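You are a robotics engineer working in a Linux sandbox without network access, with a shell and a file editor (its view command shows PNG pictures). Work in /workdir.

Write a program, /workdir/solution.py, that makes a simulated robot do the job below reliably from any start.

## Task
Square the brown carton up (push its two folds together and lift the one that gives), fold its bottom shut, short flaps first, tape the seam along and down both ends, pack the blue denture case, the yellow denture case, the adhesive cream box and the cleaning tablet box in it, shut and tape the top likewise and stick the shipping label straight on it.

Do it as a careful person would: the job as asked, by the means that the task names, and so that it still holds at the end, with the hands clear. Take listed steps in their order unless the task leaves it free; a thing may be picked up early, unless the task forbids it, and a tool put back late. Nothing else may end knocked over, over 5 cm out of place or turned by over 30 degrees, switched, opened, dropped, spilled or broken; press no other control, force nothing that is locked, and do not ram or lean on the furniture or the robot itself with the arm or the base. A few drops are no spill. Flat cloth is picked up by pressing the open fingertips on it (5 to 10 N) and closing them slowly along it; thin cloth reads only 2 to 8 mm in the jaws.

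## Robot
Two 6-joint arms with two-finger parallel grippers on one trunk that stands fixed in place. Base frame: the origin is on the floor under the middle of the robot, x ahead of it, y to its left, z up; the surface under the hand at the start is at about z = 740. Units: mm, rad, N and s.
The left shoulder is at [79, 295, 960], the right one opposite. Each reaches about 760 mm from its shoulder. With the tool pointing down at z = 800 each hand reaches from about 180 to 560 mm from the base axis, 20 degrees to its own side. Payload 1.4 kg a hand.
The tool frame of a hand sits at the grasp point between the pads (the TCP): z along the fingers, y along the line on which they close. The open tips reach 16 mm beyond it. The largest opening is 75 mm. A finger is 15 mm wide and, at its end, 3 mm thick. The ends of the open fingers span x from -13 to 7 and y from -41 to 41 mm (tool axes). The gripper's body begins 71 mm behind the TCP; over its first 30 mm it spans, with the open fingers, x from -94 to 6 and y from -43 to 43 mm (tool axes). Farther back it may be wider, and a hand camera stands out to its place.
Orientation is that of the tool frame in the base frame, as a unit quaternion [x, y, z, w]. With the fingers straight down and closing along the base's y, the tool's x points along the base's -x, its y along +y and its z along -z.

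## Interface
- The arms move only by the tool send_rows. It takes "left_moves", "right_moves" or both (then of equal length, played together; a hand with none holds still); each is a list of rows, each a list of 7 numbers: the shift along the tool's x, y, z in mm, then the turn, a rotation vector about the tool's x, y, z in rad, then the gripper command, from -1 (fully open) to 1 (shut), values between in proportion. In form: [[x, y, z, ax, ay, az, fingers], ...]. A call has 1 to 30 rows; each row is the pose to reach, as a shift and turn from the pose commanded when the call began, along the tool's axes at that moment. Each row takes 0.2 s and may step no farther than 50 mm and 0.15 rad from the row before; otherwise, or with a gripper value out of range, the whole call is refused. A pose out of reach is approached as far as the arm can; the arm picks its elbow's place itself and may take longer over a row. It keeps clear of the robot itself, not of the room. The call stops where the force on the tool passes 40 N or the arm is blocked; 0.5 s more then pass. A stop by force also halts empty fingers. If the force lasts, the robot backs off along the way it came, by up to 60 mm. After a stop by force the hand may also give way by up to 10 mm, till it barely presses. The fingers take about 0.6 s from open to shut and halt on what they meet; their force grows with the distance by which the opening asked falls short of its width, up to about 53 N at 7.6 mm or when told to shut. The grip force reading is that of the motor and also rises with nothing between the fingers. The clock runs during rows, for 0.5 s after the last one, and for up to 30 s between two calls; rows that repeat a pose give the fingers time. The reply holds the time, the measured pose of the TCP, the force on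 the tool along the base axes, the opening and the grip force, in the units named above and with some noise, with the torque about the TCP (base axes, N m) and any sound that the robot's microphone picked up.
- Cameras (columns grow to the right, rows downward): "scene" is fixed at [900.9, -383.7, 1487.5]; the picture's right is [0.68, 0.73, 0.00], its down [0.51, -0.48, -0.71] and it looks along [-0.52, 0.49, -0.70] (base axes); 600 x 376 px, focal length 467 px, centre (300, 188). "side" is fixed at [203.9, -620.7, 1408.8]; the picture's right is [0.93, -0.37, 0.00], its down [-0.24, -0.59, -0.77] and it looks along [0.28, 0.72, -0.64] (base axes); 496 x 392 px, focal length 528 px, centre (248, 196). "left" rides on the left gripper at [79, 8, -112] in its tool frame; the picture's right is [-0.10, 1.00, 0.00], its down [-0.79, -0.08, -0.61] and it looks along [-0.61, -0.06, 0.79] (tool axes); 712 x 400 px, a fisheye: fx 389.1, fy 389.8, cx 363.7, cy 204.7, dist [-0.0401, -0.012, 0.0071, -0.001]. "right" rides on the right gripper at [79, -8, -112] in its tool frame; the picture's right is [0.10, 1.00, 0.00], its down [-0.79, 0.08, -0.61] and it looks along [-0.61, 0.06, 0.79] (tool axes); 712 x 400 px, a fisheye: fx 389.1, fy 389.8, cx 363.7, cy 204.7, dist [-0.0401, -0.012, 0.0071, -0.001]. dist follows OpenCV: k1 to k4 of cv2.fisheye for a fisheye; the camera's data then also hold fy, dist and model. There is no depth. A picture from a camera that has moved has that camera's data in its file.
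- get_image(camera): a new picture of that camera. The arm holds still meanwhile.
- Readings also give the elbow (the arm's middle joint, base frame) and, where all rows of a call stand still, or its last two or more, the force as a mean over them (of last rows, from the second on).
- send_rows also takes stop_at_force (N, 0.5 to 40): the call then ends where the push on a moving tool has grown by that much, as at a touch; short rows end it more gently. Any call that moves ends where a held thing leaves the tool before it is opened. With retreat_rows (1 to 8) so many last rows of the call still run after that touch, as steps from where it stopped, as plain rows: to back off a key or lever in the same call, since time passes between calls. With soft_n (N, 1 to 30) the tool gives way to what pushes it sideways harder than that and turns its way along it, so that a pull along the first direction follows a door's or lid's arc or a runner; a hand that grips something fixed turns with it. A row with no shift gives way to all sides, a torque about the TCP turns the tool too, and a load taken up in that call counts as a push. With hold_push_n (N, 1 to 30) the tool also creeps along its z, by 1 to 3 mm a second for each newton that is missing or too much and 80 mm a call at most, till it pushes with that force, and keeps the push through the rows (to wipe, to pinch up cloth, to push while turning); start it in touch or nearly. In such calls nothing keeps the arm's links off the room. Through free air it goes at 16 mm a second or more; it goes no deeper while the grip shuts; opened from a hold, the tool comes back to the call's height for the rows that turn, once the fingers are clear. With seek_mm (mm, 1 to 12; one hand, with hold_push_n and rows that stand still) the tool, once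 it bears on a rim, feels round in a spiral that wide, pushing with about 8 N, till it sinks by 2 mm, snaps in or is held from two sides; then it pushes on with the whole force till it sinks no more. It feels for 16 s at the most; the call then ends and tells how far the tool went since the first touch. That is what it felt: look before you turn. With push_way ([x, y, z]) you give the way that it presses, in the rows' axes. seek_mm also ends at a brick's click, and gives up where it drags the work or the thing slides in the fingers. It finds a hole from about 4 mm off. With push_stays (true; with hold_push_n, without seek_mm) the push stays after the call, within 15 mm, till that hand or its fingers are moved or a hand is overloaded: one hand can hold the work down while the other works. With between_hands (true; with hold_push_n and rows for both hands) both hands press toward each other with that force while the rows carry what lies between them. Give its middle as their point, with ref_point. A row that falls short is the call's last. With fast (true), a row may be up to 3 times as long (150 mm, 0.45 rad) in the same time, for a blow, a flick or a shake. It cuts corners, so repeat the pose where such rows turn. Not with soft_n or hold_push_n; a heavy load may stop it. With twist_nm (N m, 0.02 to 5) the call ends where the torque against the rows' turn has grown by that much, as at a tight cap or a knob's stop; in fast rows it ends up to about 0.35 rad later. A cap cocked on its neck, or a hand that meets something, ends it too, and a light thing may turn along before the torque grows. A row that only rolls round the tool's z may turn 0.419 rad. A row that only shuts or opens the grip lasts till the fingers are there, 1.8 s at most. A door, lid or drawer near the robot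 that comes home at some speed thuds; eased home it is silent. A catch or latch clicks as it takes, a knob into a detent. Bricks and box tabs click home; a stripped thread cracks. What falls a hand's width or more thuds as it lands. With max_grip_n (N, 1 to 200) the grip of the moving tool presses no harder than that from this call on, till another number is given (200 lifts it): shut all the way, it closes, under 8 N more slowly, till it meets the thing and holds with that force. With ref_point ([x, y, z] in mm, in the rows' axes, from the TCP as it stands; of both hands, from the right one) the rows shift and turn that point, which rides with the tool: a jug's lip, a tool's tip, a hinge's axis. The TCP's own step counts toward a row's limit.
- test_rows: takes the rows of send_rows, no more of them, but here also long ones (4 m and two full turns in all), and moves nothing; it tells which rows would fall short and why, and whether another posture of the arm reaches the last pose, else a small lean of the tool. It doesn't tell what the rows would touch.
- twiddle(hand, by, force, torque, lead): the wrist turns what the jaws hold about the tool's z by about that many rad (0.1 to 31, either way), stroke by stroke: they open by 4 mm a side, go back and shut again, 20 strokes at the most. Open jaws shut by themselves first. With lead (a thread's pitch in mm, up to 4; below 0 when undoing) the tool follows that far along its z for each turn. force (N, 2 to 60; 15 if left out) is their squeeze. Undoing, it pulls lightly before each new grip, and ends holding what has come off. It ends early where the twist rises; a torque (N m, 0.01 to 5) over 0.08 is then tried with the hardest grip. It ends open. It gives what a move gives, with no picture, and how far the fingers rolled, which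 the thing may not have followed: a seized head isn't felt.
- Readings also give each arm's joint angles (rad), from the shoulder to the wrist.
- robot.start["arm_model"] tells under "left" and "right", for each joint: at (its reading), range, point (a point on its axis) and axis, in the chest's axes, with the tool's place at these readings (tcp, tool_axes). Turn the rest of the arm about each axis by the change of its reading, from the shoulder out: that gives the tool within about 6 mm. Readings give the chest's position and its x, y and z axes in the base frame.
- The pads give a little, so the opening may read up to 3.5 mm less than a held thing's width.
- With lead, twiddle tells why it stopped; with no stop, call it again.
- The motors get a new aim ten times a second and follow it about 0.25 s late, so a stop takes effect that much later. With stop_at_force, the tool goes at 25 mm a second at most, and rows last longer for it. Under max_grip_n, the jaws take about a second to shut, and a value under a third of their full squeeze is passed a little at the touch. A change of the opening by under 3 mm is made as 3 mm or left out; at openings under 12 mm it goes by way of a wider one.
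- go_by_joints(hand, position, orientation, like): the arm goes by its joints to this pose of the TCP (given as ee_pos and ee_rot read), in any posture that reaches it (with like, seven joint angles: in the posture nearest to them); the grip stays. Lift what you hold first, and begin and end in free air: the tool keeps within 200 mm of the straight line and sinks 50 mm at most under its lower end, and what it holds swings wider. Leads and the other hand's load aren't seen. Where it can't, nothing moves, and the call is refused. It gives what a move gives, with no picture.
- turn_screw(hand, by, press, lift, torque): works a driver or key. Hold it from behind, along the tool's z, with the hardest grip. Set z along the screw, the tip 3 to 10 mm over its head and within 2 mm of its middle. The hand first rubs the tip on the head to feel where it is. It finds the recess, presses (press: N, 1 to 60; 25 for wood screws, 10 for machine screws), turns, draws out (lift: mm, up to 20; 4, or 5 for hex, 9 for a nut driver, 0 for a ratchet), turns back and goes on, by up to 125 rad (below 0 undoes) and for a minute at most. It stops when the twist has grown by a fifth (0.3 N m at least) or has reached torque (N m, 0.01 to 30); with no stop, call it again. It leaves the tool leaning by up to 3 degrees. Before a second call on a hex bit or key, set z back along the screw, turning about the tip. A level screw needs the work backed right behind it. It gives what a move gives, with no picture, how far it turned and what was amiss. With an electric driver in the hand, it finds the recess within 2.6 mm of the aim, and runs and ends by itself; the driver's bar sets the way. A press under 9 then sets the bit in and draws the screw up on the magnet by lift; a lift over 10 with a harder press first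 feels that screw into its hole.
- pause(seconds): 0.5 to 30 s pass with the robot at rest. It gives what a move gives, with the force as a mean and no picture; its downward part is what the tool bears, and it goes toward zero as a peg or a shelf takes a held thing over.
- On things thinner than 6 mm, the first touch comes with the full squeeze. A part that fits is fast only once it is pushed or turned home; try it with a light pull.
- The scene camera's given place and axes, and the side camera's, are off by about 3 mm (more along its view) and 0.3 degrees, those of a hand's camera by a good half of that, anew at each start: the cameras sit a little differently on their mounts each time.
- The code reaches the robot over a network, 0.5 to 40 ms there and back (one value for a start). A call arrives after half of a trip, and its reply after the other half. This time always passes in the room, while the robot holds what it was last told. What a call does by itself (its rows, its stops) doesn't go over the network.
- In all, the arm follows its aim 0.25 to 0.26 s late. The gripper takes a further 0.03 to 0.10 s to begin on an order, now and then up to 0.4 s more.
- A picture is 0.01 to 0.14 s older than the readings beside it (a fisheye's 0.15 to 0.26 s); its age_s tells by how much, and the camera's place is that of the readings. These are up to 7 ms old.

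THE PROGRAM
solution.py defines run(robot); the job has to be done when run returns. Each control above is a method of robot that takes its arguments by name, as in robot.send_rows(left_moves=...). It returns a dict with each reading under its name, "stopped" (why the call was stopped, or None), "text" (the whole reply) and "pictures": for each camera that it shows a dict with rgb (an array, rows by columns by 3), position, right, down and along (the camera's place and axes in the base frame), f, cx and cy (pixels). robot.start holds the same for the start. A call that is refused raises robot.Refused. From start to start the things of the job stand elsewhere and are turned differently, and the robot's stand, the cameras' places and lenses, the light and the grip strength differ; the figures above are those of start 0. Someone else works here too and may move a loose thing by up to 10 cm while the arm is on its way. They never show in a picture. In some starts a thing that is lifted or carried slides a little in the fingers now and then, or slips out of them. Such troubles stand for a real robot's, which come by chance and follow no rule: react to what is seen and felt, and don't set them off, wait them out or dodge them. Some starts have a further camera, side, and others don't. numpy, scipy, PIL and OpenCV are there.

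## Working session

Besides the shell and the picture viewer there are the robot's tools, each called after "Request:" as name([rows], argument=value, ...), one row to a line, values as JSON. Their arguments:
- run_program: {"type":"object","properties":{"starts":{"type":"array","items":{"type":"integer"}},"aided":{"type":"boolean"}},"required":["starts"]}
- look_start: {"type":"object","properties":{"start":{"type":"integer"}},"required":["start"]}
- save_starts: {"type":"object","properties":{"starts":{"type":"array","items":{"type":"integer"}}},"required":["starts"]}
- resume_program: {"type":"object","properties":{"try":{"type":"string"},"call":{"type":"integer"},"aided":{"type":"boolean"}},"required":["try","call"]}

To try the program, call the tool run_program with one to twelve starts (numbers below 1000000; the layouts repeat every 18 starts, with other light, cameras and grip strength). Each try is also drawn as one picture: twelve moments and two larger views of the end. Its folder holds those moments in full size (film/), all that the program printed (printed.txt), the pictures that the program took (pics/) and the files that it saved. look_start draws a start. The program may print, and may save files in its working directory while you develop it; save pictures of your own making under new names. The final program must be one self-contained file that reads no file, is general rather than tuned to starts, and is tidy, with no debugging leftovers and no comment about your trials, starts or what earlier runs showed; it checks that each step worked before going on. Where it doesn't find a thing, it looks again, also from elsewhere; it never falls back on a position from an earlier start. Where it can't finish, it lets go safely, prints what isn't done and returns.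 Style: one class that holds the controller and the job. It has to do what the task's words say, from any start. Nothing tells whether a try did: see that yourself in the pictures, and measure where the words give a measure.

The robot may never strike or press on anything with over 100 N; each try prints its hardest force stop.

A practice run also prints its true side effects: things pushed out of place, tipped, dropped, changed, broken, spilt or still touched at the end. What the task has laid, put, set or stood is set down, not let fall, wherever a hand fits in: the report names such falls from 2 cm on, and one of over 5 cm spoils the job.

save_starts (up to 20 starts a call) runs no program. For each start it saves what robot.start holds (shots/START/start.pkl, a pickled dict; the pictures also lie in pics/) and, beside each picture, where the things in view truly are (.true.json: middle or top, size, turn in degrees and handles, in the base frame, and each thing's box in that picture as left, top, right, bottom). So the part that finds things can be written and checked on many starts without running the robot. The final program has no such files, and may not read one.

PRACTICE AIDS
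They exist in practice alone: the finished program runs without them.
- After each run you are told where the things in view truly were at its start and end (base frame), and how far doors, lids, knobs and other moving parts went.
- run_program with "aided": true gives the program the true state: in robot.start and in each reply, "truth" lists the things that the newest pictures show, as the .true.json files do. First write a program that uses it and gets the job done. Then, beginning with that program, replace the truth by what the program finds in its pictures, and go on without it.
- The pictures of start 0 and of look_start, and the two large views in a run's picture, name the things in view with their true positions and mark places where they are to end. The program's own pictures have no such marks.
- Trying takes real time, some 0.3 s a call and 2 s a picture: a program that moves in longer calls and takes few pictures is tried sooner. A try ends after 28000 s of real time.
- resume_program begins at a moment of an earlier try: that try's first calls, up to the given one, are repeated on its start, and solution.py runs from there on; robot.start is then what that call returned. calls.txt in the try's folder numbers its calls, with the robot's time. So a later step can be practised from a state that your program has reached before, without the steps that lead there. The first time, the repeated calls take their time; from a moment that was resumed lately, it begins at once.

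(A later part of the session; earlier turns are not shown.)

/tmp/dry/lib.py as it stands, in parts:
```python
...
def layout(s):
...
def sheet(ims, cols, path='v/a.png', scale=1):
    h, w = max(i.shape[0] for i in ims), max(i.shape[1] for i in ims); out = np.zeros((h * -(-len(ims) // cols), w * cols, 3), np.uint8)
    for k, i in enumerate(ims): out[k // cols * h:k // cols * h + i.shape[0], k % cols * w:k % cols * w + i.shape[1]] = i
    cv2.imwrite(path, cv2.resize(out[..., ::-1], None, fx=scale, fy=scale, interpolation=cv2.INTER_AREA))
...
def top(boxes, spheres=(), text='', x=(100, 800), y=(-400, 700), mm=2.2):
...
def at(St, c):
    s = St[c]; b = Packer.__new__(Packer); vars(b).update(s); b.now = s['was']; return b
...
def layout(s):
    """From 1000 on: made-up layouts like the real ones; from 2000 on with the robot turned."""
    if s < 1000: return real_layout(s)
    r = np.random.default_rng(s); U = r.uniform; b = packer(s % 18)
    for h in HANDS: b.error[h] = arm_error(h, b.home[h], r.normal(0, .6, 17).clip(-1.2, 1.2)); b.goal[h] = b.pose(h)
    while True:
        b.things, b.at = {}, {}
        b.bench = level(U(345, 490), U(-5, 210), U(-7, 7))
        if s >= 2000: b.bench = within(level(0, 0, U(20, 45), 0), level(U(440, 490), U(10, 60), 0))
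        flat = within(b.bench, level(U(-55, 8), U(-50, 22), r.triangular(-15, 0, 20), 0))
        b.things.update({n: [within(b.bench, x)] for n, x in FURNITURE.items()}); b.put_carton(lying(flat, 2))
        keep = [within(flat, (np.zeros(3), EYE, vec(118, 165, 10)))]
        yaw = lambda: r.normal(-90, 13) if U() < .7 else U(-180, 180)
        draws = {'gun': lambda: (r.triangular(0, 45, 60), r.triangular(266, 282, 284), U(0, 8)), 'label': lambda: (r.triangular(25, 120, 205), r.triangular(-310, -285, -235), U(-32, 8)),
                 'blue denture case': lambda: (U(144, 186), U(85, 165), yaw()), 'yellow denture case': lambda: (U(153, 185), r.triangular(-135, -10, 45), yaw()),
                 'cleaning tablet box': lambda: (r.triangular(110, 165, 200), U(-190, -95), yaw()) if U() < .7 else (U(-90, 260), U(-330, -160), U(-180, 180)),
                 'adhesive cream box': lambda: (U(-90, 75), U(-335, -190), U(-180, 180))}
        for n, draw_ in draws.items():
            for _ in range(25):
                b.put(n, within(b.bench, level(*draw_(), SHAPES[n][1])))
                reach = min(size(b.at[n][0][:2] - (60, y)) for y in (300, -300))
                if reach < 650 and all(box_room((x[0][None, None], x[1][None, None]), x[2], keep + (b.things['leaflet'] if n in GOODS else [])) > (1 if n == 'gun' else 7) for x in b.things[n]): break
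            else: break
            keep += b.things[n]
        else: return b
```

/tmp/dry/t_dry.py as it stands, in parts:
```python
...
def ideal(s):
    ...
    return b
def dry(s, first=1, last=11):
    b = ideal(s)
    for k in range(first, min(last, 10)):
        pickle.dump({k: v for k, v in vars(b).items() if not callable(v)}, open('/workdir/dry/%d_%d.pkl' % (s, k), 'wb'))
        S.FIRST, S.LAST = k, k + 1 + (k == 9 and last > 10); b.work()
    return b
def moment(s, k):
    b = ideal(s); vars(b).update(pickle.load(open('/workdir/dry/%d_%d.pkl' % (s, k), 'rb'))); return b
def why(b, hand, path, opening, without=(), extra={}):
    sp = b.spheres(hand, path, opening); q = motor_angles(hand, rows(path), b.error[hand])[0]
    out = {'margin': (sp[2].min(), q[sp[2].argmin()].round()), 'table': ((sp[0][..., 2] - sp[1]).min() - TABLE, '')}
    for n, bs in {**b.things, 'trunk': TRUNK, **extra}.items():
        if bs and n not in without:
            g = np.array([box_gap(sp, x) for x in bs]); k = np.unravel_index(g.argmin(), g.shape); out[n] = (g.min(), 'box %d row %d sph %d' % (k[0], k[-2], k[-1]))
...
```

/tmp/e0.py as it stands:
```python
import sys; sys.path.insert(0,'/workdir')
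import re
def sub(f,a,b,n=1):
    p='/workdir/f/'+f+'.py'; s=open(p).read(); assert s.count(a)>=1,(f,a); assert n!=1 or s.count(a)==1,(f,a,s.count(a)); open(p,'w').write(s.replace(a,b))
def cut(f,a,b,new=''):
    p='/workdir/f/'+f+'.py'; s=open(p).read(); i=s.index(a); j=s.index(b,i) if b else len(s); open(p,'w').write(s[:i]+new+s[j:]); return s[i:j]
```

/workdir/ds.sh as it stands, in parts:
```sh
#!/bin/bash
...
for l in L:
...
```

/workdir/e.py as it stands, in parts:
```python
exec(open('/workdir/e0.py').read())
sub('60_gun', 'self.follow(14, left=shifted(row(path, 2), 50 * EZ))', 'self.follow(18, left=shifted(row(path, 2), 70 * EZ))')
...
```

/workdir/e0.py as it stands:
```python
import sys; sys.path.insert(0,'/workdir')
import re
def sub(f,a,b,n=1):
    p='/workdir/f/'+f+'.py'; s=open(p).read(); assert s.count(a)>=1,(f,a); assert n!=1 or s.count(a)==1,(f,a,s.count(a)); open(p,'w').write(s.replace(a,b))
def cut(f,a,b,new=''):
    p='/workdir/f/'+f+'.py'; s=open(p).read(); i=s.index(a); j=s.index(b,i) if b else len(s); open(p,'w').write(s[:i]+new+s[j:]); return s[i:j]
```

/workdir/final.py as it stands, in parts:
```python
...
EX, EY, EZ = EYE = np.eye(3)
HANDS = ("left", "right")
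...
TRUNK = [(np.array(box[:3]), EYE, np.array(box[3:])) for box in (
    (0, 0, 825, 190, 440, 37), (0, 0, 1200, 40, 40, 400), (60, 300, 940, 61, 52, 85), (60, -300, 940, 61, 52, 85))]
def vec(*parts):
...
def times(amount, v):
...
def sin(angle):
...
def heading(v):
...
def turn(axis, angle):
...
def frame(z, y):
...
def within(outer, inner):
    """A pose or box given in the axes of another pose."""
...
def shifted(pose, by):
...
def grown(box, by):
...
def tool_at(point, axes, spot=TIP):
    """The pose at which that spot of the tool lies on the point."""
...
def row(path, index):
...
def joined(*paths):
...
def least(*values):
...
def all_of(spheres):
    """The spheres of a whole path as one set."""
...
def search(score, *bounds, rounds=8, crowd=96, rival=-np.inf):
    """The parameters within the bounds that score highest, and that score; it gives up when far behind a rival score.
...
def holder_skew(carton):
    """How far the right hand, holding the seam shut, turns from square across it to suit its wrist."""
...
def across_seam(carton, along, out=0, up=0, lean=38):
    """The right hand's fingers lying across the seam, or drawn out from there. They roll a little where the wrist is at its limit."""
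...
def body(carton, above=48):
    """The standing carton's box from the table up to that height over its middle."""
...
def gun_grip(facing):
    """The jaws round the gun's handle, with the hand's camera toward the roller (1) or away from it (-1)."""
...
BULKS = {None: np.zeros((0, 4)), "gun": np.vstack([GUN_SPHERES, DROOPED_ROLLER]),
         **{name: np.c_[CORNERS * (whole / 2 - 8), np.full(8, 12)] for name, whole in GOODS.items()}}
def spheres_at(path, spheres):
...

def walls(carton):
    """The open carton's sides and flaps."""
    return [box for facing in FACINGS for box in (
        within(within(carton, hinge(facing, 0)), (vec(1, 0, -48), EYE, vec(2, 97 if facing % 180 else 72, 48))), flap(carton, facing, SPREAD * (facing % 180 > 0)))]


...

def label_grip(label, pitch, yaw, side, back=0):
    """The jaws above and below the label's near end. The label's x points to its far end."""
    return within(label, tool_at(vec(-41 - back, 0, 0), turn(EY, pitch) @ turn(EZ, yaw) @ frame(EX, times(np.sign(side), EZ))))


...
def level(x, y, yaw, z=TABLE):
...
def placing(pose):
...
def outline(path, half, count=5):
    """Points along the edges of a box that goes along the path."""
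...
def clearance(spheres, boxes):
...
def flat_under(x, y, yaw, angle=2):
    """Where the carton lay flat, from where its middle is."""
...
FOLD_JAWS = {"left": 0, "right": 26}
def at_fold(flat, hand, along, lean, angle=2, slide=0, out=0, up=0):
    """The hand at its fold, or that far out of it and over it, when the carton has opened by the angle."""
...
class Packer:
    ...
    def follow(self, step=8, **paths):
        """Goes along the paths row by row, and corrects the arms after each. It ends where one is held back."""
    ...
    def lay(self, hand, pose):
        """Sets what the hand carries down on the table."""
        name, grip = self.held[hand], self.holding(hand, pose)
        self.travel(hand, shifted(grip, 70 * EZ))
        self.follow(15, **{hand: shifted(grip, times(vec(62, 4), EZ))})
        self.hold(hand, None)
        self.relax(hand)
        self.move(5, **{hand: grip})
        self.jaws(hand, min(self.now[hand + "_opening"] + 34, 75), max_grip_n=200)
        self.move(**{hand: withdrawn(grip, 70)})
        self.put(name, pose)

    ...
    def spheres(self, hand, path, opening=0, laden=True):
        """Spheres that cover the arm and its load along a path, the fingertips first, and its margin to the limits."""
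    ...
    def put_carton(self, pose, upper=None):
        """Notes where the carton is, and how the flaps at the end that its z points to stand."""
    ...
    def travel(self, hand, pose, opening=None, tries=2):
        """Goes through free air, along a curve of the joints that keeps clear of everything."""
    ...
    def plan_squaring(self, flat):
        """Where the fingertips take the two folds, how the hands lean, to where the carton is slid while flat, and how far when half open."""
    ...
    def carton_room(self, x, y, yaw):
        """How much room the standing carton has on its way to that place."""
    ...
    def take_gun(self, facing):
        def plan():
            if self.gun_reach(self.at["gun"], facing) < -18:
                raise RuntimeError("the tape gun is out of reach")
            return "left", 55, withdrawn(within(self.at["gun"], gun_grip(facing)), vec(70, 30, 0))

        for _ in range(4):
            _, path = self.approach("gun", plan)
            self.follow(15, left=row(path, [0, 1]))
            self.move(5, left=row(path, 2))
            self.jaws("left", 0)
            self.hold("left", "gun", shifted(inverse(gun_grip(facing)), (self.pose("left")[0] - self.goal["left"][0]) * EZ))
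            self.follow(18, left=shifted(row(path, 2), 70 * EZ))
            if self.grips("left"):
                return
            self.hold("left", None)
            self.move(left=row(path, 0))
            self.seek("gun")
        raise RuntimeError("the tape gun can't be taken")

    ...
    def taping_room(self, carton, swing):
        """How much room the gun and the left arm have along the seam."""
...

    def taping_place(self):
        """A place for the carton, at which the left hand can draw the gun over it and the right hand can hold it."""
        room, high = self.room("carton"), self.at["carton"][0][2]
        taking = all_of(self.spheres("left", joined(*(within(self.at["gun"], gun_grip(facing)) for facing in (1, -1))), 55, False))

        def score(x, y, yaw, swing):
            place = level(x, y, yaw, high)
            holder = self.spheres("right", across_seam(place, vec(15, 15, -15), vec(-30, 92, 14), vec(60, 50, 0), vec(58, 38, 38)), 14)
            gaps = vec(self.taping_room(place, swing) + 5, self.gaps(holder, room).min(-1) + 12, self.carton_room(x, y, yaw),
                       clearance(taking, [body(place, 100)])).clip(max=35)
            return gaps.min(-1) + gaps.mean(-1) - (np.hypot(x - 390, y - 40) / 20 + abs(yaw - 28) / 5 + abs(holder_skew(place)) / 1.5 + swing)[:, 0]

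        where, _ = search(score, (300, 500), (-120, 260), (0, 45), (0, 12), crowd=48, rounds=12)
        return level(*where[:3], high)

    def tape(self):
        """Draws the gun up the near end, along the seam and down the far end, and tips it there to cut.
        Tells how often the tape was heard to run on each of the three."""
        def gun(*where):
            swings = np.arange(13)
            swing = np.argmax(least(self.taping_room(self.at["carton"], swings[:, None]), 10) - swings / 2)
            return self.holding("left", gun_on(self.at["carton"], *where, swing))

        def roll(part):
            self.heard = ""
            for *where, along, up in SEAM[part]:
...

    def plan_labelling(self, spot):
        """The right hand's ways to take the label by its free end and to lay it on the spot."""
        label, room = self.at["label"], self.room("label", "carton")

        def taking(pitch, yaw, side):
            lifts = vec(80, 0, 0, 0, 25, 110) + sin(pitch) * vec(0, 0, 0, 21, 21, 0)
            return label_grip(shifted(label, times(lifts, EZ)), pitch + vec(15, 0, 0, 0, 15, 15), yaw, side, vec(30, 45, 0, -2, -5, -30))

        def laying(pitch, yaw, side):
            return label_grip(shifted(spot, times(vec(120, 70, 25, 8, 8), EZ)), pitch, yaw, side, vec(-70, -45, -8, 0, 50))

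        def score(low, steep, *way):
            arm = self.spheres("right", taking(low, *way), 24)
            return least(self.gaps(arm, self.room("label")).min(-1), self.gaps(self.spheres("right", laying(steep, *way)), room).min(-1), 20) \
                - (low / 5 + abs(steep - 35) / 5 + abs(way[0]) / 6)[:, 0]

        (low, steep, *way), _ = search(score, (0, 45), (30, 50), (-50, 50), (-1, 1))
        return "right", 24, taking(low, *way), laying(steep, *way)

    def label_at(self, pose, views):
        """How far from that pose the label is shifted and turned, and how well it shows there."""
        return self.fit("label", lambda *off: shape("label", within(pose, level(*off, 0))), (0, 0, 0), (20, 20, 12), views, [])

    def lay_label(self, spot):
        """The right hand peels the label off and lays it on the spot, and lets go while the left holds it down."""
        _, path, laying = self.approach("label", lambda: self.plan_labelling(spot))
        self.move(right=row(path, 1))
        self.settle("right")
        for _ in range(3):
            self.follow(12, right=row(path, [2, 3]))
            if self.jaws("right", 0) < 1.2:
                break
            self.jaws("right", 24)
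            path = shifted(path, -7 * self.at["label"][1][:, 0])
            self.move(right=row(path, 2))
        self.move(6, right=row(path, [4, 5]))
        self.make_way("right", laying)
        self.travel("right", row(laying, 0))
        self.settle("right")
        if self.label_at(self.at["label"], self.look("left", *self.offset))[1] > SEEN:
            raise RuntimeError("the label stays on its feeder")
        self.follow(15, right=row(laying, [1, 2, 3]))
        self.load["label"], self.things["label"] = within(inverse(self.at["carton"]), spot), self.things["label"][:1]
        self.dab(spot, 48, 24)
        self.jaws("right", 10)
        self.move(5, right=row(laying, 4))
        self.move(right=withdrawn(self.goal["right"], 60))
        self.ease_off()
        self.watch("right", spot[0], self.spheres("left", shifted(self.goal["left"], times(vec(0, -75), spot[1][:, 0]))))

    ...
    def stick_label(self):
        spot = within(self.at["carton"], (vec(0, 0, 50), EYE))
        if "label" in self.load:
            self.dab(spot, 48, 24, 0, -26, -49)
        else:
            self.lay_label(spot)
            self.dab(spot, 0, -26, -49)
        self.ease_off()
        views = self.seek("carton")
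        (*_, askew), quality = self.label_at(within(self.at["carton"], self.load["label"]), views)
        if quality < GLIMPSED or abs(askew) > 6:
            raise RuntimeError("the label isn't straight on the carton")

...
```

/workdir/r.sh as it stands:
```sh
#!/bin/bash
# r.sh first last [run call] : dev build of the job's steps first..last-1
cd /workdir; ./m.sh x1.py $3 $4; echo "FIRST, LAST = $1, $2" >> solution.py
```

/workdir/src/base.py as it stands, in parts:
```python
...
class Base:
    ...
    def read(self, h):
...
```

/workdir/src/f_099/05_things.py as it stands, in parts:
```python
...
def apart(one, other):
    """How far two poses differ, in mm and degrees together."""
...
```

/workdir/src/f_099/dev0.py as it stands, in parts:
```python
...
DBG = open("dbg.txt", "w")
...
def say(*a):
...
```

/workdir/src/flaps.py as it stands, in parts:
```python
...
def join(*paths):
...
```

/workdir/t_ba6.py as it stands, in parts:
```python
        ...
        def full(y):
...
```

```bash
cd /workdir && ./ds.sh $(seq 1000 1047) $(seq 2000 2009) | sed -E 's/ (bl|ye|cl|ad)[LR]:([5-9]|1[0-9])\b//g; s/ C[lr](1|2)[0-9]\b//g' | cut -c1-200
```

```text
1000: hoist:-4 squaring:-3.5 Tr-10[45,8,18.] 
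1001: hoist:6 Tl-34[32,11,11.] 
1002: hoist:4 clR:1 adR:-11 adL:-8 fL:-7 
1003: hoist:4 adR:1 
1004: hoist:6 Tl-23[,9,-33,-33.] !the left arm finds no way Tl-26[,9,-26,-26.] !the left arm finds no way Tl-26[,9,-26,-26.] !the left arm finds no way Tl-26[,9,-26,-26.] !the left arm finds no way bl
1005: hoist:4 clR:-13 clR:-13 fR:4 label:-21.2 
1006: hoist:-3 squaring:-11.3 clR:3 
1007: hoist:6 clL:-11 clL:-11 fL:10 
1008: hoist:5 squaring:-2.5 long:-1.7 Tl-28[10,-6,-6.] blL:0 long:3.2 
1009: hoist:5 squaring:1.1 yeL:2 clL:-1 
1010: hoist:9 pair2:2 yeR:3 yeR:1 fR:10 blL:-15 blL:-17 fL:5 
1011: hoist:3 yeL:0 yeL:1 fL:7 blL:-8 blL:-8 fL:12 
1012: hoist:7 pair2:-6 yeL:-38 yeL:-38 fL:5 adL:-7 label:-13.2 
1013: hoist:-4 squaring:-13.5 yeL:-2 long:2.9 
1014: hoist:2 adL:-15 label:-14.7 
1015: hoist:5 squaring:4.3 clL:-30 clR:-43 fR:-4 
1016: hoist:8 blL:-20 blL:-20 fL:10 
1017: hoist:-2 squaring:-12.3 long:-4.8 Tl-24[10,-9,-9.] yeL:-7 adL:-6 adR:-5 fR:8 long:3.4 
1018: hoist:12 blL:1 yeL:-2 yeL:-2 fL:8 
1019: hoist:13 clR:-18 clR:-22 fL:11 clL:-32 
1020: hoist:13 yeL:4 yeL:4 blL:-2 blL:-2 fL:9 clR:-42 clL:-45 fL:11 
1021: hoist:7 yeR:-1 yeR:-1 fR:10 
1022: hoist:0 squaring:3.9 clR:-8 
1023: hoist:12 squaring:-1.9 long:2.3 yeR:2 yeR:2 fR:11 blL:-6 blL:4 
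1024: hoist:-3 squaring:-10.6 clL:-17 
1025: hoist:-8 squaring:-7.9 
1026: hoist:10 yeR:1 blL:-10 blL:-10 fL:9 long:3.8 
1027: hoist:8 long:4.0 
1028: hoist:5 
1029: hoist:-3 squaring:-9.7 clR:4 clR:4 yeL:1 adL:0 label:-22.6 
1030: hoist:6 blL:4 yeL:-14 yeL:-14 fL:8 adR:4 adR:4 label:-3.1 
1031: hoist:15 yeR:0 yeR:2 fR:4 blL:-21 blL:-21 fL:8 
1032: hoist:2 Tr-10[49,11,28.] blL:-3 blL:-3 fL:8 
1033: hoist:7 blL:-17 blL:3 fL:11 label:-20.5 
1034: hoist:4 squaring:4.4 clR:-6 clR:-6 fL:9 label:0.3 
1035: hoist:13 
1036: hoist:4 clR:-13 
1037: hoist:10 Tr-11[45,11,28.] 
1038: hoist:-1 squaring:1.9 long:-5.5 Tr-4[42,4,7.] Tl-37[,5,-16,-16.] long:4.2 
1039: hoist:8 
1040: hoist:13 yeL:3 yeL:3 blL:-2 blL:-2 fL:8 adR:2 adR:2 fR:12 
1041: hoist:12 pair2:-3 clL:2 clL:2 fL:12 yeL:-11 yeL:-11 fR:-11 blL:-37 blL:-37 fL:7 
1042: hoist:10 yeL:4 yeL:2 fL:9 clR:-13 clL:1 fL:12 
1043: hoist:9 pair2:2 long:2.0 Tl-12[,15,-19,-19.] Tr-11[45,11,28.] blL:0 long:0.0 
1044: hoist:3 squaring:-15.3 clL:-9 
1045: hoist:-4 squaring:-20.7 clR:4 
1046: hoist:2 Tr-11[45,11,27.] yeR:-9 
1047: hoist:8 pair2:2 blL:1 blL:1 fL:12 yeR:3 
2000: hoist:6 squaring:-4.4 
2001: hoist:-9 squaring:-51.7 Cl-3 pair4:-10 Tr-10[45,12,28.] label:-37.0 
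2002: hoist:10 squaring:-8.4 Tl-9[-33,-37,11.] Cr2 clL:-16 clL:-6 fL:7 adL:-11 adL:-11 fR:0 Tl-9[,13,-37,-33.] !the left arm finds no way Tl-9[,13,-37,-33.] !the left arm finds no way Tl-9[,13,-37,-33
2003: hoist:9 squaring:-62.8 Cr-2 Tl-6[43,-5,-5.] blL:-5 blL:-5 fL:6 label:-7.8 Tl0[,13,-40,-40.] !the left arm finds no way Tl0[,13,-40,-40.] !the left arm finds no way Tl0[,13,-40,-40.] !the left ar
2004: hoist:5 squaring:0.2 clL:4 clL:4 adR:-8 adL:-11 fR:0 Tr-9[46,12,28.] 
2005: hoist:-3 squaring:-16.4 Tr-10[46,11,28.] Tr-11[46,11,28.] Tl-2[,14,-29,-29.] !the left arm finds no way Tl-2[,14,-29,-29.] !the left arm finds no way Tl-2[,14,-29,-29.] !the left arm finds no wa
2006: hoist:-8 squaring:-73.5 Cl1 Tl-40[13,3,11.] adL:-11 adL:4 Tr-10[47,12,27.] label:-39.4 
2007: hoist:2 clR:-2 clR:-2 fL:1 Tl-2[14,-3,-3.] 
2008: hoist:2 squaring:-48.7 Cl-6 Tl-6[41,-5,-5.] adR:-1 label:-17.7 Tl0[,13,-13,-13.] 
2009: hoist:11 squaring:-23.1 Cl-34 Tl-10[45,-5,-5.] !the left arm finds no way Cl-34 Tl-12[45,-5,-5.] !the left arm finds no way Cl-34 Tl-12[45,-5,-5.] !the left arm finds no way Cl-34 Tl-12[45,-5,-5
```

```bash
cd /workdir && cp -r f src/f_099b && cat > /tmp/e1.py <<'E'
exec(open('/workdir/e0.py').read())
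# label paths as plain geometry
sub('05_things','''    return within(label, tool_at(vec(-41 - back, 0, 0), turn(EY, pitch) @ turn(EZ, yaw) @ frame(EX, times(np.sign(side), EZ))))
''','''    axes = turn(EY, pitch) @ turn(EZ, yaw) @ frame(EX, times(np.sign(side), EZ))
    return within(label, tool_at(vec(-41 - off, 0, up), axes))


def peeling(label, pitch, yaw, side):
    """The jaws' way onto the label, and off the feeder with it."""
    up = vec(80, 0, 0, 0, 25, 110) + sin(pitch) * vec(0, 0, 0, 21, 21, 0)
    return label_grip(label, pitch + vec(15, 0, 0, 0, 15, 15), yaw, side, vec(30, 45, 0, -2, -5, -30), up)


def sticking(carton, *grip):
    """The jaws' way down to the shut carton with the label, and off the label's end."""
    return label_grip(within(carton, LABEL_SPOT), *grip, vec(-70, -45, -8, 0, 50), vec(120, 70, 25, 8, 8))
''')
sub('05_things','''def label_grip(label, pitch, yaw, side, back=0):''','''LABEL_SPOT = vec(0, 0, 50), EYE
LABEL_GRIPS = (0, 45), (-50, 50), (-1, 1)


def label_grip(label, pitch, yaw, side, off, up):''')
cut('80_label','    def plan_labelling','    def label_at','''    def labelling_room(self, carton, steep, low, yaw, side):
        """How much room the right hand has to peel the label off and to lay it on the carton, and how well that grip suits."""
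        room = self.room("label", "carton")
        taking = self.spheres("right", peeling(self.at["label"], low, yaw, side), 24)
        laying = self.spheres("right", sticking(carton, steep, yaw, side))
        spare = least(self.gaps(taking, room + [grown(body(carton, 50), 2)]).min(-1), self.gaps(laying, room).min(-1), 20)
        return spare - (low / 5 + abs(steep - 35) / 5 + abs(yaw) / 6)[:, 0]

    def plan_labelling(self):
        """The right hand's ways to take the label by its free end and to lay it on the carton."""
        carton = self.at["carton"]
        (steep, low, *way), _ = search(lambda *grip: self.labelling_room(carton, *grip), (30, 50), *LABEL_GRIPS)
        say("label", vec(low, steep, *way), search.best)  #DEV
        return "right", 24, peeling(self.at["label"], low, *way), sticking(carton, steep, *way)

''')
sub('80_label','lambda: self.plan_labelling(spot))','self.plan_labelling)')
sub('80_label','within(self.at["carton"], (vec(0, 0, 50), EYE))','within(self.at["carton"], LABEL_SPOT)')
cut('60_gun','    def taping_place','    def tape(self)','''    def taping_place(self):
        """A place for the carton, at which the left hand can draw the gun over it and the right hand can hold it.
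        Once the carton is packed, the place also leaves room to fetch the label."""
        room, high = self.room("carton"), self.at["carton"][0][2]
        grips = joined(*(within(self.at["gun"], gun_grip(facing)) for facing in (1, -1)))
        taking = all_of(self.spheres("left", grips, 55, laden=False))

        def score(x, y, yaw, swing, *peel):
            place = level(x, y, yaw, high)
            holding = across_seam(place, vec(15, 15, -15), vec(-30, 92, 14), vec(60, 50, 0), vec(58, 38, 38))
            holder = self.gaps(self.spheres("right", holding, 14), room).min(-1)
            gaps = vec(self.taping_room(place, swing) + 5, holder + 12, self.carton_room(x, y, yaw),
                       clearance(taking, [body(place, 100)])).clip(max=35)
            label = least(self.labelling_room(place, 35, *peel) - 5, 0) if peel else 0
            cramped = (425 - np.hypot(x - 60, y + 300)).clip(0) / 2 + (-45 - y).clip(0) / 3
            unusual = np.hypot(x - 390, y - 40) / 20 + abs(yaw - 28) / 5 + abs(holder_skew(place)) / 1.5 + swing
            if len(x) == 1: say("   ", gaps[0], label, cramped[0])  #DEV
            return gaps.min(-1) + gaps.mean(-1) + label - (cramped + unusual)[:, 0]

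        bounds = (300, 500), (-120, 260), (0, 45), (0, 12), *(LABEL_GRIPS if self.load else ())
        where, _ = search(score, *bounds, crowd=12 * len(bounds), rounds=12)
        say("station", where, search.best); score(*where[:, None, None])  #DEV
        return level(*where[:3], high)

''')
# out from under the trunk
sub('05_things','''def walls(carton):''','''def way_out(name, pose):
    """How far a thing has to slide along x and y before it can rise, where it lies under the trunk."""
    x, y = np.mgrid[0:61:5, 0:61:5].reshape(2, -1, 1)
    room = clearance(spheres_at(shifted(pose, vec(x, y, vec(25, 50, 75))), BULKS[name]), TRUNK)
    best = np.argmax(least(room, 2) - np.hypot(x, y)[:, 0] / 10)
    return x[best, 0], y[best, 0]


def walls(carton):''')
sub('20_arm','''        self.travel(hand, shifted(grip, 70 * EZ))
        self.follow(15, **{hand: shifted(grip, times(vec(62, 4), EZ))})
''','''        way = shifted(grip, vec(*way_out(name, pose), vec(70, 62, 4)))
        self.travel(hand, row(way, 0))
        self.follow(15, **{hand: row(way, [1, 2])})
''')
sub('60_gun','''            self.follow(18, left=shifted(row(path, 2), 70 * EZ))
''','''            out = way_out("gun", self.at["gun"])
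            say("out", out) if any(out) else 0  #DEV
            self.follow(18, left=shifted(row(path, 2), vec(*out, vec(4, 70) if any(out) else 70)))
''')
E
python3 /tmp/e1.py && grep -n "def layout" -A3 lib.py | head -12 && python3 - <<'E'
s=open('/workdir/lib.py').read()
s=s.replace("""        flat = within(b.bench, level(U(-55, 8)""","""        if ((vec((190, -190), 440, 0) - b.bench[0]) @ b.bench[1][:, 1]).max() > 420: continue
        flat = within(b.bench, level(U(-55, 8)""")
open('/workdir/lib.py','w').write(s)
E
./r.sh 0 11; grep -h -A1 "^station" dry/{0,1,2,3,4,5,6,7,8,9,10,11,12,13,14,15,16,17}.txt | grep -v '^--' | paste - - | awk 'NR%4==0' | cut -c1-100; mkdir -p dry_old; cp dry/*.txt dry_old/
python3 - <<'E'
from lib import *
for s in range(18):
    b=layout(s); print(s, ((vec((190, -190), 440, 0) - b.bench[0]) @ b.bench[1][:, 1]).round(), way_out("gun", b.at["gun"]), end='; ')
E
```

```text
45:def layout(s):
46-    import pickle
47-    b = packer(s); T = truth(s); flat = flat_of(T); b.bench = pickle.load(open('bench.pkl', 'rb'))[s]
48-    for n in GOODS: b.put(n, (vec(*T[n]['centre']), turn(EZ, T[n]['yaw'])))
--
87:def layout(s):
88-    """From 1000 on: made-up layouts like the real ones; from 2000 on with the robot turned."""
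89-    if s < 1000: return real_layout(s)
90-    r = np.random.default_rng(s); U = r.uniform; b = packer(s % 18)
station [424.6  40.8  27.9   0. ] 68.2	    [35. 35. 35. 35.]
station [418.3  34.9  26.    0. ] 68.2	    [35. 35. 35. 35.]
station [402.1  40.   28.1   0. ] 69.4	    [35. 35. 35. 35.]
station [402.5  36.6  28.    0. ] 69.3	    [35. 35. 35. 35.]
station [443.4  -5.9  23.5   0.6] 63.6	    [35. 35. 35. 35.]
station [402.   41.2  28.3   0. ] 69.3	    [35. 35. 35. 35.]
station [417.8  73.7  24.9   0.2] 67.0	    [35. 35. 35. 35.]
station [437.5  -2.1  22.4   0.8] 64.9	    [35. 35. 35. 35.]
station [402.9  42.   28.3   0. ] 69.3	    [35. 35. 35. 35.]
station [438.2  31.   27.7   0. ] 67.5	    [35. 35. 35. 35.]
station [405.5  42.8  28.1   0. ] 69.2	    [35. 35. 35. 35.]
station [425.8  38.2  28.1   0. ] 68.2	    [35. 35. 35. 35.]
station [398.3 217.4  20.6   4.3] 14.8	    [12.2 12.1 12.7 35. ]
station [427.4  33.6  24.3   2.4] 64.9	    [35. 35. 35. 35.]
station [402.2  39.9  28.    0. ] 69.4	    [35. 35. 35. 35.]
station [403.2  49.2  28.1   2. ] 67.1	    [35. 35. 35. 35.]
station [402.1  41.5  28.1   0. ] 69.4	    [35. 35. 35. 35.]
station [417.3 -38.3  22.2   0. ] 64.7	    [35. 35. 35. 35.]
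0 [337. 325.] (np.int64(0), np.int64(0)); 1 [324. 305.] (np.int64(0), np.int64(0)); 2 [351. 323.] (np.int64(0), np.int64(0)); 3 [294. 323.] (np.int64(0), np.int64(0)); 4 [373. 349.] (np.int64(0), np.int64(0)); 5 [345. 372.] (np.int64(0), np.int64(0)); 6 [240. 257.] (np.int64(0), np.int64(0)); 7 [410. 396.] (np.int64(0), np.int64(0)); 8 [258. 256.] (np.int64(0), np.int64(0)); 9 [369. 377.] (np.int64(0), np.int64(0)); 10 [376. 404.] (np.int64(0), np.int64(0)); 11 [320. 356.] (np.int64(0), np.int64(0)); 12 [197. 443.] (np.int64(0), np.int64(10)); 13 [306. 318.] (np.int64(0), np.int64(0)); 14 [378. 418.] (np.int64(0), np.int64(0)); 15 [363. 370.] (np.int64(0), np.int64(0)); 16 [351. 306.] (np.int64(0), np.int64(0)); 17 [411. 368.] (np.int64(0), np.int64(0)); 
```

```bash
cd /workdir && sed -i 's/if ((vec((190, -190), 440, 0) - b.bench\[0\]) @ b.bench\[1\]\[:, 1\]).max() > 420: continue/if (vec(190, 440, 0) - b.bench[0]) @ b.bench[1][:, 1] > 418: continue/' lib.py && python3 - <<'E'
from lib import *
for s in [12,15,8,6]+list(range(2000,2010)):
    b=layout(s); print(s, placing(b.bench), placing(b.at['gun']), clearance(spheres_at(shifted(b.at['gun'], vec(0, 0, vec(25, 50, 75))), BULKS['gun']), TRUNK).round(), vec(*way_out("gun", b.at["gun"])))
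E
```

```text
12 [353.3 320.   40.3] [197. 561.  45.] -7.0 [ 0. 10.]
15 [344.9  79.8   1.1] [355. 354.   4.] 8.0 [0. 0.]
8 [420.2 180.4  -0.3] [466.9 462.1   4.7] 121.0 [0. 0.]
6 [381.2 207.8   2.6] [413.6 491.5   7.6] 71.0 [0. 0.]
2000 [424.  228.9  22.2] [350.8 499.6  26.3] 24.0 [0. 0.]
2001 [347.8 330.9  39.5] [203.1 576.1  42.1] 13.0 [0. 0.]
2002 [392.6 231.7  26.7] [291.2 491.3  28.1] -33.0 [35.  0.]
2003 [321.2 306.3  39.3] [152.4 526.2  44.3] -40.0 [ 0. 45.]
2004 [413.  266.5  27.6] [329.4 530.3  30.1] 9.0 [0. 0.]
2005 [389.2 224.7  26. ] [292.8 488.3  30. ] -29.0 [35.  0.]
2006 [306.2 353.4  42.4] [145.7 587.1  46.3] 18.0 [0. 0.]
2007 [399.5 216.6  21.7] [325.8 480.5  24.6] -3.0 [5. 0.]
2008 [328.7 333.1  39.3] [155.8 555.   45.5] -13.0 [ 0. 15.]
2009 [382.6 266.3  31.6] [256.8 506.8  34.9] -44.0 [ 0. 50.]
```

```bash
cd /workdir && sed -i 's/np.argmax(least(room, 2) - np.hypot/np.argmax(least(room, -5) - np.hypot/' f/05_things.py && ./r.sh 0 11 && python3 - <<'E'
s=open('/workdir/t_dry.py').read()
s=s.replace("""def dry(s, first=1, last=11):
    b = ideal(s)""","""def dry(s, first=1, last=11):
    b = ideal(s) if first == 1 else moment(s, first)""")
open('/workdir/t_dry.py','w').write(s)
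E
cat > t_st.py <<'E'
from t_dry import *
import io
for s in map(int, sys.argv[2:]):
    b = moment(s, int(sys.argv[1])); S.DBG = io.StringIO(); t = time.time()
    p = b.taping_place(); t = time.time() - t; b.put_carton(p); p2 = b.taping_place(); b.put_carton(p2, np.full(4, 90)); b.plan_labelling()
    print(s, '%.0fs' % t, 'moved %d' % apart(p, p2), ' '.join(' '.join(S.DBG.getvalue().split('\n')[2:]).split()))
E
export OMP_NUM_THREADS=1 OPENBLAS_NUM_THREADS=1; python3 t_st.py 8 $(seq 0 17) > /tmp/a.txt & python3 t_st.py 8 1005 1008 1012 1014 1017 1029 1030 1033 1034 1041 1043 2001 2003 2006 2008 > /tmp/b.txt; wait; cat /tmp/a.txt /tmp/b.txt
```

```text
0 1s moved 0 station [423.4 39.5 25. 0. 36. 37.9 -1. ] 67.7 [35. 35. 35. 35.] [0.] [0.] label [19.3 35.1 -0. -0.5] 16.1
1 1s moved 0 station [417.8 40.6 26.2 0. 39.2 -6.5 -0.9] 68.3 [35. 35. 35. 35.] [0.] [0.] label [11.4 36.3 6.8 -0.6] 16.3
2 1s moved 4 station [402.6 42.7 27.9 0. 35.3 44.9 -0.8] 69.3 [35. 35. 35. 35.] [0.] [0.] label [44.3 37.3 16.7 -0.2] 7.9
3 1s moved 0 station [402.2 38.4 28. 0. 36.5 38. -0.9] 69.4 [35. 35. 35. 35.] [0.] [0.] label [29.1 35. -0. 0.8] 14.2
4 1s moved 0 station [444.7 22.4 21.4 3. 29.6 49.2 -0.5] 62.8 [35. 35. 35. 35.] [0.] [0.] label [20.5 35. -0.1 -0.1] 15.9
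5 1s moved 0 station [402.2 39.7 28.1 0. 32.2 19.1 -0.8] 69.4 [35. 35. 35. 35.] [0.] [0.] label [27.6 35.1 -0. 0.7] 14.5
6 1s moved 0 station [404.6 63.6 28.1 3.1 32.3 41.5 -0.4] 65.5 [35. 35. 35. 35.] [0.] [0.] label [29.1 35. -0.1 1. ] 14.2
7 1s moved 0 station [437.1 -4.8 22.3 0.4 37.1 29.4 -0.3] 65.2 [35. 35. 35. 35.] [0.] [0.] label [25.5 35. 2.4 -0.5] 14.5
8 1s moved 0 station [420.8 80.6 24.3 1.3 37.1 50. -1. ] 64.7 [35. 35. 35. 35.] [-0.8] [0.] label [45. 35. 30.8 -0.8] 5.9
9 1s moved 19 station [436.1 45.3 22.7 0. 42.2 25.5 0.4] 66.6 [35. 35. 35. 35.] [0.] [0.] label [17.4 35.1 -0.1 -0.4] 16.5
10 1s moved 0 station [405.3 41.2 28. 0. 34.7 42.8 -1. ] 69.2 [35. 35. 35. 35.] [0.] [0.] label [43.5 36.5 17.9 -0.3] 8.0
11 1s moved 0 station [422.7 42.6 25.4 0. 28.7 27.1 -0.3] 67.8 [35. 35. 35. 35.] [0.] [0.] label [29.1 34.9 -0. 0.6] 14.2
12 1s moved 0 station [397.2 217.2 20.4 4.7 25.1 50. -1. ] 15.2 [12.5 12.5 12.8 35. ] [0.] [0.] label [11.1 36. 27.8 -0.6] 13.0
13 1s moved 0 station [427.4 44.9 24.3 0. 21.7 34.9 -0. ] 67.4 [35. 35. 35. 35.] [0.] [0.] label [18.4 34.9 36.6 -0.5] 10.1
14 1s moved 0 station [404.6 36.3 28. 0. 26.8 -24. -1. ] 69.2 [35. 35. 35. 35.] [0.] [0.] label [21.6 34.9 -0. 0.4] 15.7
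15 1s moved 7 station [401.9 38.8 28.3 0. 35. 34.3 -0.5] 69.3 [35. 35. 35. 35.] [0.] [0.] label [26.4 35. 26.4 -0.5] 10.3
16 1s moved 33 station [402.2 47. 28.1 0. 29.3 14.8 -0.9] 69.3 [35. 35. 35. 35.] [0.] [0.] label [23.2 44. 0.1 -1. ] 13.6
17 1s moved 5 station [413. -39.5 22.3 0. 39.5 11.3 -0.6] 64.7 [35. 35. 35. 35.] [0.] [0.] label [23.8 40.3 -0. -0.2] 14.2
1005 2s moved 0 station [418.5 76.8 24.7 0.8 37.8 50. -0.7] 65.2 [35. 35. 35. 35.] [-0.9] [0.] label [39.5 35. 48. -0.7] 4.1
1008 1s moved 17 station [435.6 -45. 28.9 0. 44. 21.5 -0.9] 58.3 [35. 35. 35. 35.] [0.] [0.] label [33.6 35.2 11.2 -0.6] 11.4
1012 1s moved 0 station [417.8 73.6 24.4 0. 43.3 47.1 -0.9] 65.6 [35. 35. 35. 35.] [-1.5] [0.] label [43.5 35. 44.4 -0.9] 3.9
1014 1s moved 0 station [426.6 124. 19.7 2.9 43.7 49.1 -0.9] 52.9 [31.5 30.9 35. 35. ] [-1.9] [0.] label [43.5 35.1 49.1 -0.5] 3.1
1017 1s moved 10 station [409. -44.7 25. 0. 30.2 21.7 0.7] 63.5 [35. 35. 35. 35.] [0.] [0.] label [27. 41.2 0.1 0.3] 13.3
1029 1s moved 0 station [423.2 92.2 19.2 4.5 44.5 44.8 -0.6] 59.2 [35. 35. 35. 35.] [-1.4] [0.] label [43.2 35. 45.7 -0.3] 3.7
1030 1s moved 0 station [427.8 67.3 24.3 1.4 20.8 44.6 0.7] 56.9 [35. 35. 35. 35.] [-8.6] [0.] label [20.2 34.9 40.1 0.3] -3.3
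1033 2s moved 0 station [423.2 112.5 15.5 4.1 43.9 34.8 -0.3] 48.2 [35. 26.1 35. 35. ] [-0.1] [0.] label [44.2 35. 35.1 -0.6] 5.3
1034 1s moved 0 station [407.6 63.4 27.6 0. 44.2 37.3 -0.9] 68.4 [35. 35. 35. 35.] [-0.1] [0.] label [44.1 35. 36.9 -0.4] 5.0
1041 1s moved 0 station [427.8 45.5 23.1 0. 25.3 26.7 -0.2] 67.1 [35. 35. 35. 35.] [0.] [0.] label [17.2 34.9 18. -1. ] 13.5
1043 1s moved 1 station [397.5 -44.9 31.1 0.7 25.4 12.2 0.8] 58.2 [34.7 35. 34.4 35. ] [0.] [0.9] label [27.5 36.9 16. 0.6] 11.5
2001 1s moved 0 station [421.9 158.7 18.4 7.3 5.4 7. 0.9] -3.5 [26.4 26.2 26.2 35. ] [-42.7] [0.] label [ 5.3 34.9 6.7 0.8] -37.4
2003 1s moved 1 station [398. 212.5 24.1 6.4 9.8 43.8 0.2] 14.1 [12. 17.8 16.7 35. ] [0.] [0.] label [ 0. 35. 38.5 0. ] 7.7
2006 2s moved 10 station [341.3 250.5 25.7 0.7 15.6 40.6 0.5] 0.6 [-1.8 6.8 25.9 35. ] [0.] [0.] label [ 0.3 31.4 42.2 0.2] 12.2
2008 1s moved 5 station [395. 211.7 21.4 5.8 10.6 49.8 0.4] 14.9 [12.3 13. 14.3 35. ] [-0.] [0.] label [ 0. 35. 50. 0.1] 7.1
```

```bash
cd /workdir && sed -i 's/crowd=12 \* len(bounds), rounds=12/crowd=16 * len(bounds), rounds=14/' f/60_gun.py && ./r.sh 0 11 && (timeout 570 ./dry.sh 1 11 2002 2003 2005 2009 2001 2008 1004 1043; ./ds.sh 2002 2003 2005 2009 2001 2008 1004 1043 | cut -c1-250)
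```

```text
2002: hoist:10 squaring:-8.4 Cr2 blL:11 yeL:11 clL:-14 clL:-14 fL:7 clR:12 adL:-12 Cl25 adL:-11 fR:0 adR:12 Cl25 Tl-2[13,-3,-3.] 
2003: hoist:9 squaring:-62.8 Cr-11 clL:12 yeL:11 blL:-5 Cl25 blL:-5 fL:0 blL:11 adR:6 Cl25 pair4:0 Tl0[13,-5,-5.] 
2005: hoist:-3 squaring:-16.4 Cr18 clL:11 yeL:11 blL:7 adR:12 Cl25 Tr-11[46,11,28.] Tl-3[14,-4,-4.] 
2009: hoist:11 squaring:-23.1 Cl-33 Tl-10[45,-5,-5.] !the left arm finds no way Cl-33 Tl-11[45,-5,-5.] !the left arm finds no way Cl-33 Tl-11[45,-5,-5.] !the left arm finds no way Cl-33 Tl-11[45,-5,-5.] !the left arm finds no way pinch:-22.7 Tl-11[45
2001: hoist:-9 squaring:-51.7 Cl-3 clL:12 yeL:11 blL:11 adL:12 station:-3.6 Cl25 pair4:-6 station:-3.6 Tr-11[45,11,28.] label:-36.6 
2008: hoist:2 squaring:-48.7 Cl-7 Tl-6[41,-5,-5.] pair2:3 clL:12 blL:11 yeL:11 adR:-1 Cl25 adR:8 Cl25 label:4.9 Tl0[13,-3,-3.] 
1004: hoist:5 Cr20 blL:11 yeL:4 Cl25 yeL:10 clR:7 adR:11 Cl25 
1043: hoist:7 Cr20 clR:12 yeR:0 Cl25 yeR:4 blL:-2 Cl25 blL:-9 fL:8 blL:11 adR:10 Cl25 
```

```bash
cd /workdir && cat > t_sq.py <<'E'
from t_dry import *
import io
ims=[]
for s in map(int, sys.argv[1:]):
    b = ideal(s); S.DBG = io.StringIO()
    flat = flat_under(*b.at['carton'][0][:2], heading(-b.at['carton'][1][:, 2])); along, place, slide, leans = b.plan_squaring(flat)
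    print(s, placing(b.bench), placing(flat), S.DBG.getvalue().strip())
    sp=[]
    for hand in HANDS:
        path = joined(at_fold(flat, hand, along, leans[hand], 2, out=vec(12, -10)), at_fold(place, hand, along, leans[hand], vec(2, 60, 138), slide * vec(0, 1, 1)))
        why(b, hand, path, FOLD_JAWS[hand], ('carton',)); sp.append(b.spheres(hand, row(path, 1))[:2])
    tube = within(place, (vec(0, 70 - slide * vec(0, 1), 74), EYE)); upright, slid = (outline(row(tube, [k]), vec(118, 97, 74)) for k in (0, 1))
    print('   upright', clearance(upright, TRUNK[:1]).round(), 'slid', clearance(slid, b.room('carton')).round(), 'hoisting', (tube[0][1, 0] - 118 * tube[1][0, 0] - 268).round())
    ims.append(top({**b.things, 'trunk': TRUNK, 'tube': [(tube[0][k], tube[1], vec(118, 97, 74)) for k in (0, 1)], 'bench': [within(b.bench, (vec(140, -7, 0), EYE, vec(305, 412, 1)))]}, [], s, x=(0, 800), y=(-300, 800)))
sheet(ims, 4, scale=.85)
E
python3 t_sq.py 12 15 2001 2003 2006 2008 2009 2005
```

```text
12 [353.3 320.   40.3] [324.5 321.3  31.5] squaring [  0.5  28.2  -7.  148.2   8.9 -30.   36.2  20.2] -24.0
left gun -9.9 box 1 row 0 sph 20; trunk -6.7 box 0 row 3 sph 47; table -0.8 ; blue den 28.8 box 0 row 3 sph 28; margin 37.9 [-40.  42. 124.  18.  40. -14.];
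right margin -1.3 [62. 73. 24. 41. 98. 42.]; adhesive 7.4 box 0 row 0 sph 11; table 9.4 ; trunk 35.3 box 3 row 3 sph 51; label 36.5 box 1 row 0 sph 25;
   upright 8.0 slid 18.0 hoisting 0.0
15 [344.9  79.8   1.1] [310.1  70.3   6.9] squaring [ 17.2  26.2  -0.1 108.    3.9 -22.6  19.9  19.9] -33.0
left table -0.1 ; gun 0.9 box 1 row 0 sph 20; trunk 1.1 box 0 row 0 sph 47; blue den 36.9 box 0 row 3 sph 24; margin 37.8 [ -1.  25. 137.  10.  68.   8.];
right adhesive 3.2 box 0 row 0 sph 11; table 9.2 ; trunk 15.9 box 0 row 1 sph 47; label 37.3 box 1 row 2 sph 25; margin 42.0 [ 28.  25. 133.  -5.  79.  27.];
   upright 8.0 slid 18.0 hoisting -46.0
2001 [347.8 330.9  39.5] [335.1 306.2  43.3] squaring [ -8.2  25.6 -20.  144.7   3.  -22.   32.   21. ] -51.7
left trunk -13.3 box 0 row 0 sph 47; table -0.2 ; gun 10.6 box 1 row 0 sph 28; blue den 27.4 box 0 row 3 sph 28; margin 34.4 [-54.  23. 141.  18.  68.  -8.];
right margin -3.2 [62. 73. 24. 45. 96. 40.]; table 9.3 ; trunk 32.3 box 3 row 3 sph 51; adhesive 33.7 box 0 row 0 sph 13; label 105.4 box 1 row 0 sph 25;
   upright -2.0 slid 24.0 hoisting 0.0
2003 [321.2 306.3  39.3] [305.8 267.1  40.3] squaring [ 17.8   0.   -0.4 183.5   3.1 -25.4  20.7  20. ] -62.8
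left trunk -16.8 box 0 row 0 sph 47; table -0.5 ; gun 5.2 box 1 row 0 sph 31; margin 23.0 [-30.  30. 152. -20.  45.  17.]; yellow d 51.8 box 0 row 3 sph 24;
right margin -4.4 [54. 71. 24. 56. 76. 21.]; table 9.2 ; label 36.2 box 1 row 0 sph 25; adhesive 49.5 box 0 row 0 sph 17; trunk 60.3 box 3 row 3 sph 51;
   upright -26.0 slid 7.0 hoisting 14.0
2006 [306.2 353.4  42.4] [266.8 338.3  48.4] squaring [-14.4  48.3 -12.4 192.4  15.6 -32.6  24.   20.4] -73.5
left trunk -44.0 box 0 row 3 sph 47; gun -13.1 box 1 row 2 sph 20; table -0.9 ; wall 12.3 box 0 row 0 sph 48; margin 25.1 [-53.  34. 150. -10.  37. -10.];
right margin -15.1 [61. 72. 24. 52. 80. 31.]; table 9.2 ; label 27.6 box 1 row 0 sph 25; adhesive 34.1 box 0 row 0 sph 23; trunk 53.9 box 3 row 3 sph 51;
   upright 7.0 slid 17.0 hoisting -0.0
2008 [328.7 333.1  39.3] [299.5 336.1  36.8] squaring [  1.7  29.6  -4.1 200.   10.9 -30.   31.1  20.8] -48.7
left gun -14.0 box 1 row 2 sph 22; trunk -13.9 box 0 row 3 sph 47; table -0.7 ; wall 27.4 box 0 row 0 sph 48; margin 35.8 [-40.  36. 139.  -5.  40.   2.];
right margin -3.3 [58. 72. 24. 46. 85. 32.]; table 9.3 ; adhesive 31.2 box 0 row 0 sph 9; trunk 39.2 box 3 row 3 sph 51; label 53.6 box 1 row 2 sph 25;
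   upright -1.0 slid 2.0 hoisting 20.0
2009 [382.6 266.3  31.6] [398.  253.9  35.6] squaring [ -5.2   0.   -2.7  97.1   3.  -26.1  30.   20.1] -23.1
left trunk -17.5 box 0 row 0 sph 47; table -0.3 ; gun 1.8 box 1 row 2 sph 34; margin 40.7 [-36.  27. 134.  15.  66.   0.]; blue den 45.7 box 0 row 3 sph 24;
right margin -4.9 [56. 72. 24. 47. 84. 30.]; label 5.2 box 1 row 0 sph 21; table 9.3 ; trunk 39.4 box 3 row 3 sph 51; adhesive 46.9 box 0 row 0 sph 23;
   upright 12.0 slid 12.0 hoisting 40.0
2005 [389.2 224.7  26. ] [347.9 225.8  18.4] squaring [ 11.9  21.2   0.6 110.    4.4 -28.3  21.   20. ] -16.4
left gun -13.9 box 1 row 0 sph 22; trunk -13.8 box 0 row 0 sph 47; table -0.6 ; margin 41.4 [-27.  41. 123.  16.  43.  -8.]; blue den 48.0 box 0 row 3 sph 24;
right margin -3.3 [56. 71. 24. 54. 86. 38.]; table 9.2 ; trunk 37.0 box 3 row 3 sph 51; label 39.9 box 1 row 2 sph 25; adhesive 47.8 box 0 row 0 sph 23;
   upright 9.0 slid 18.0 hoisting -2.0
```

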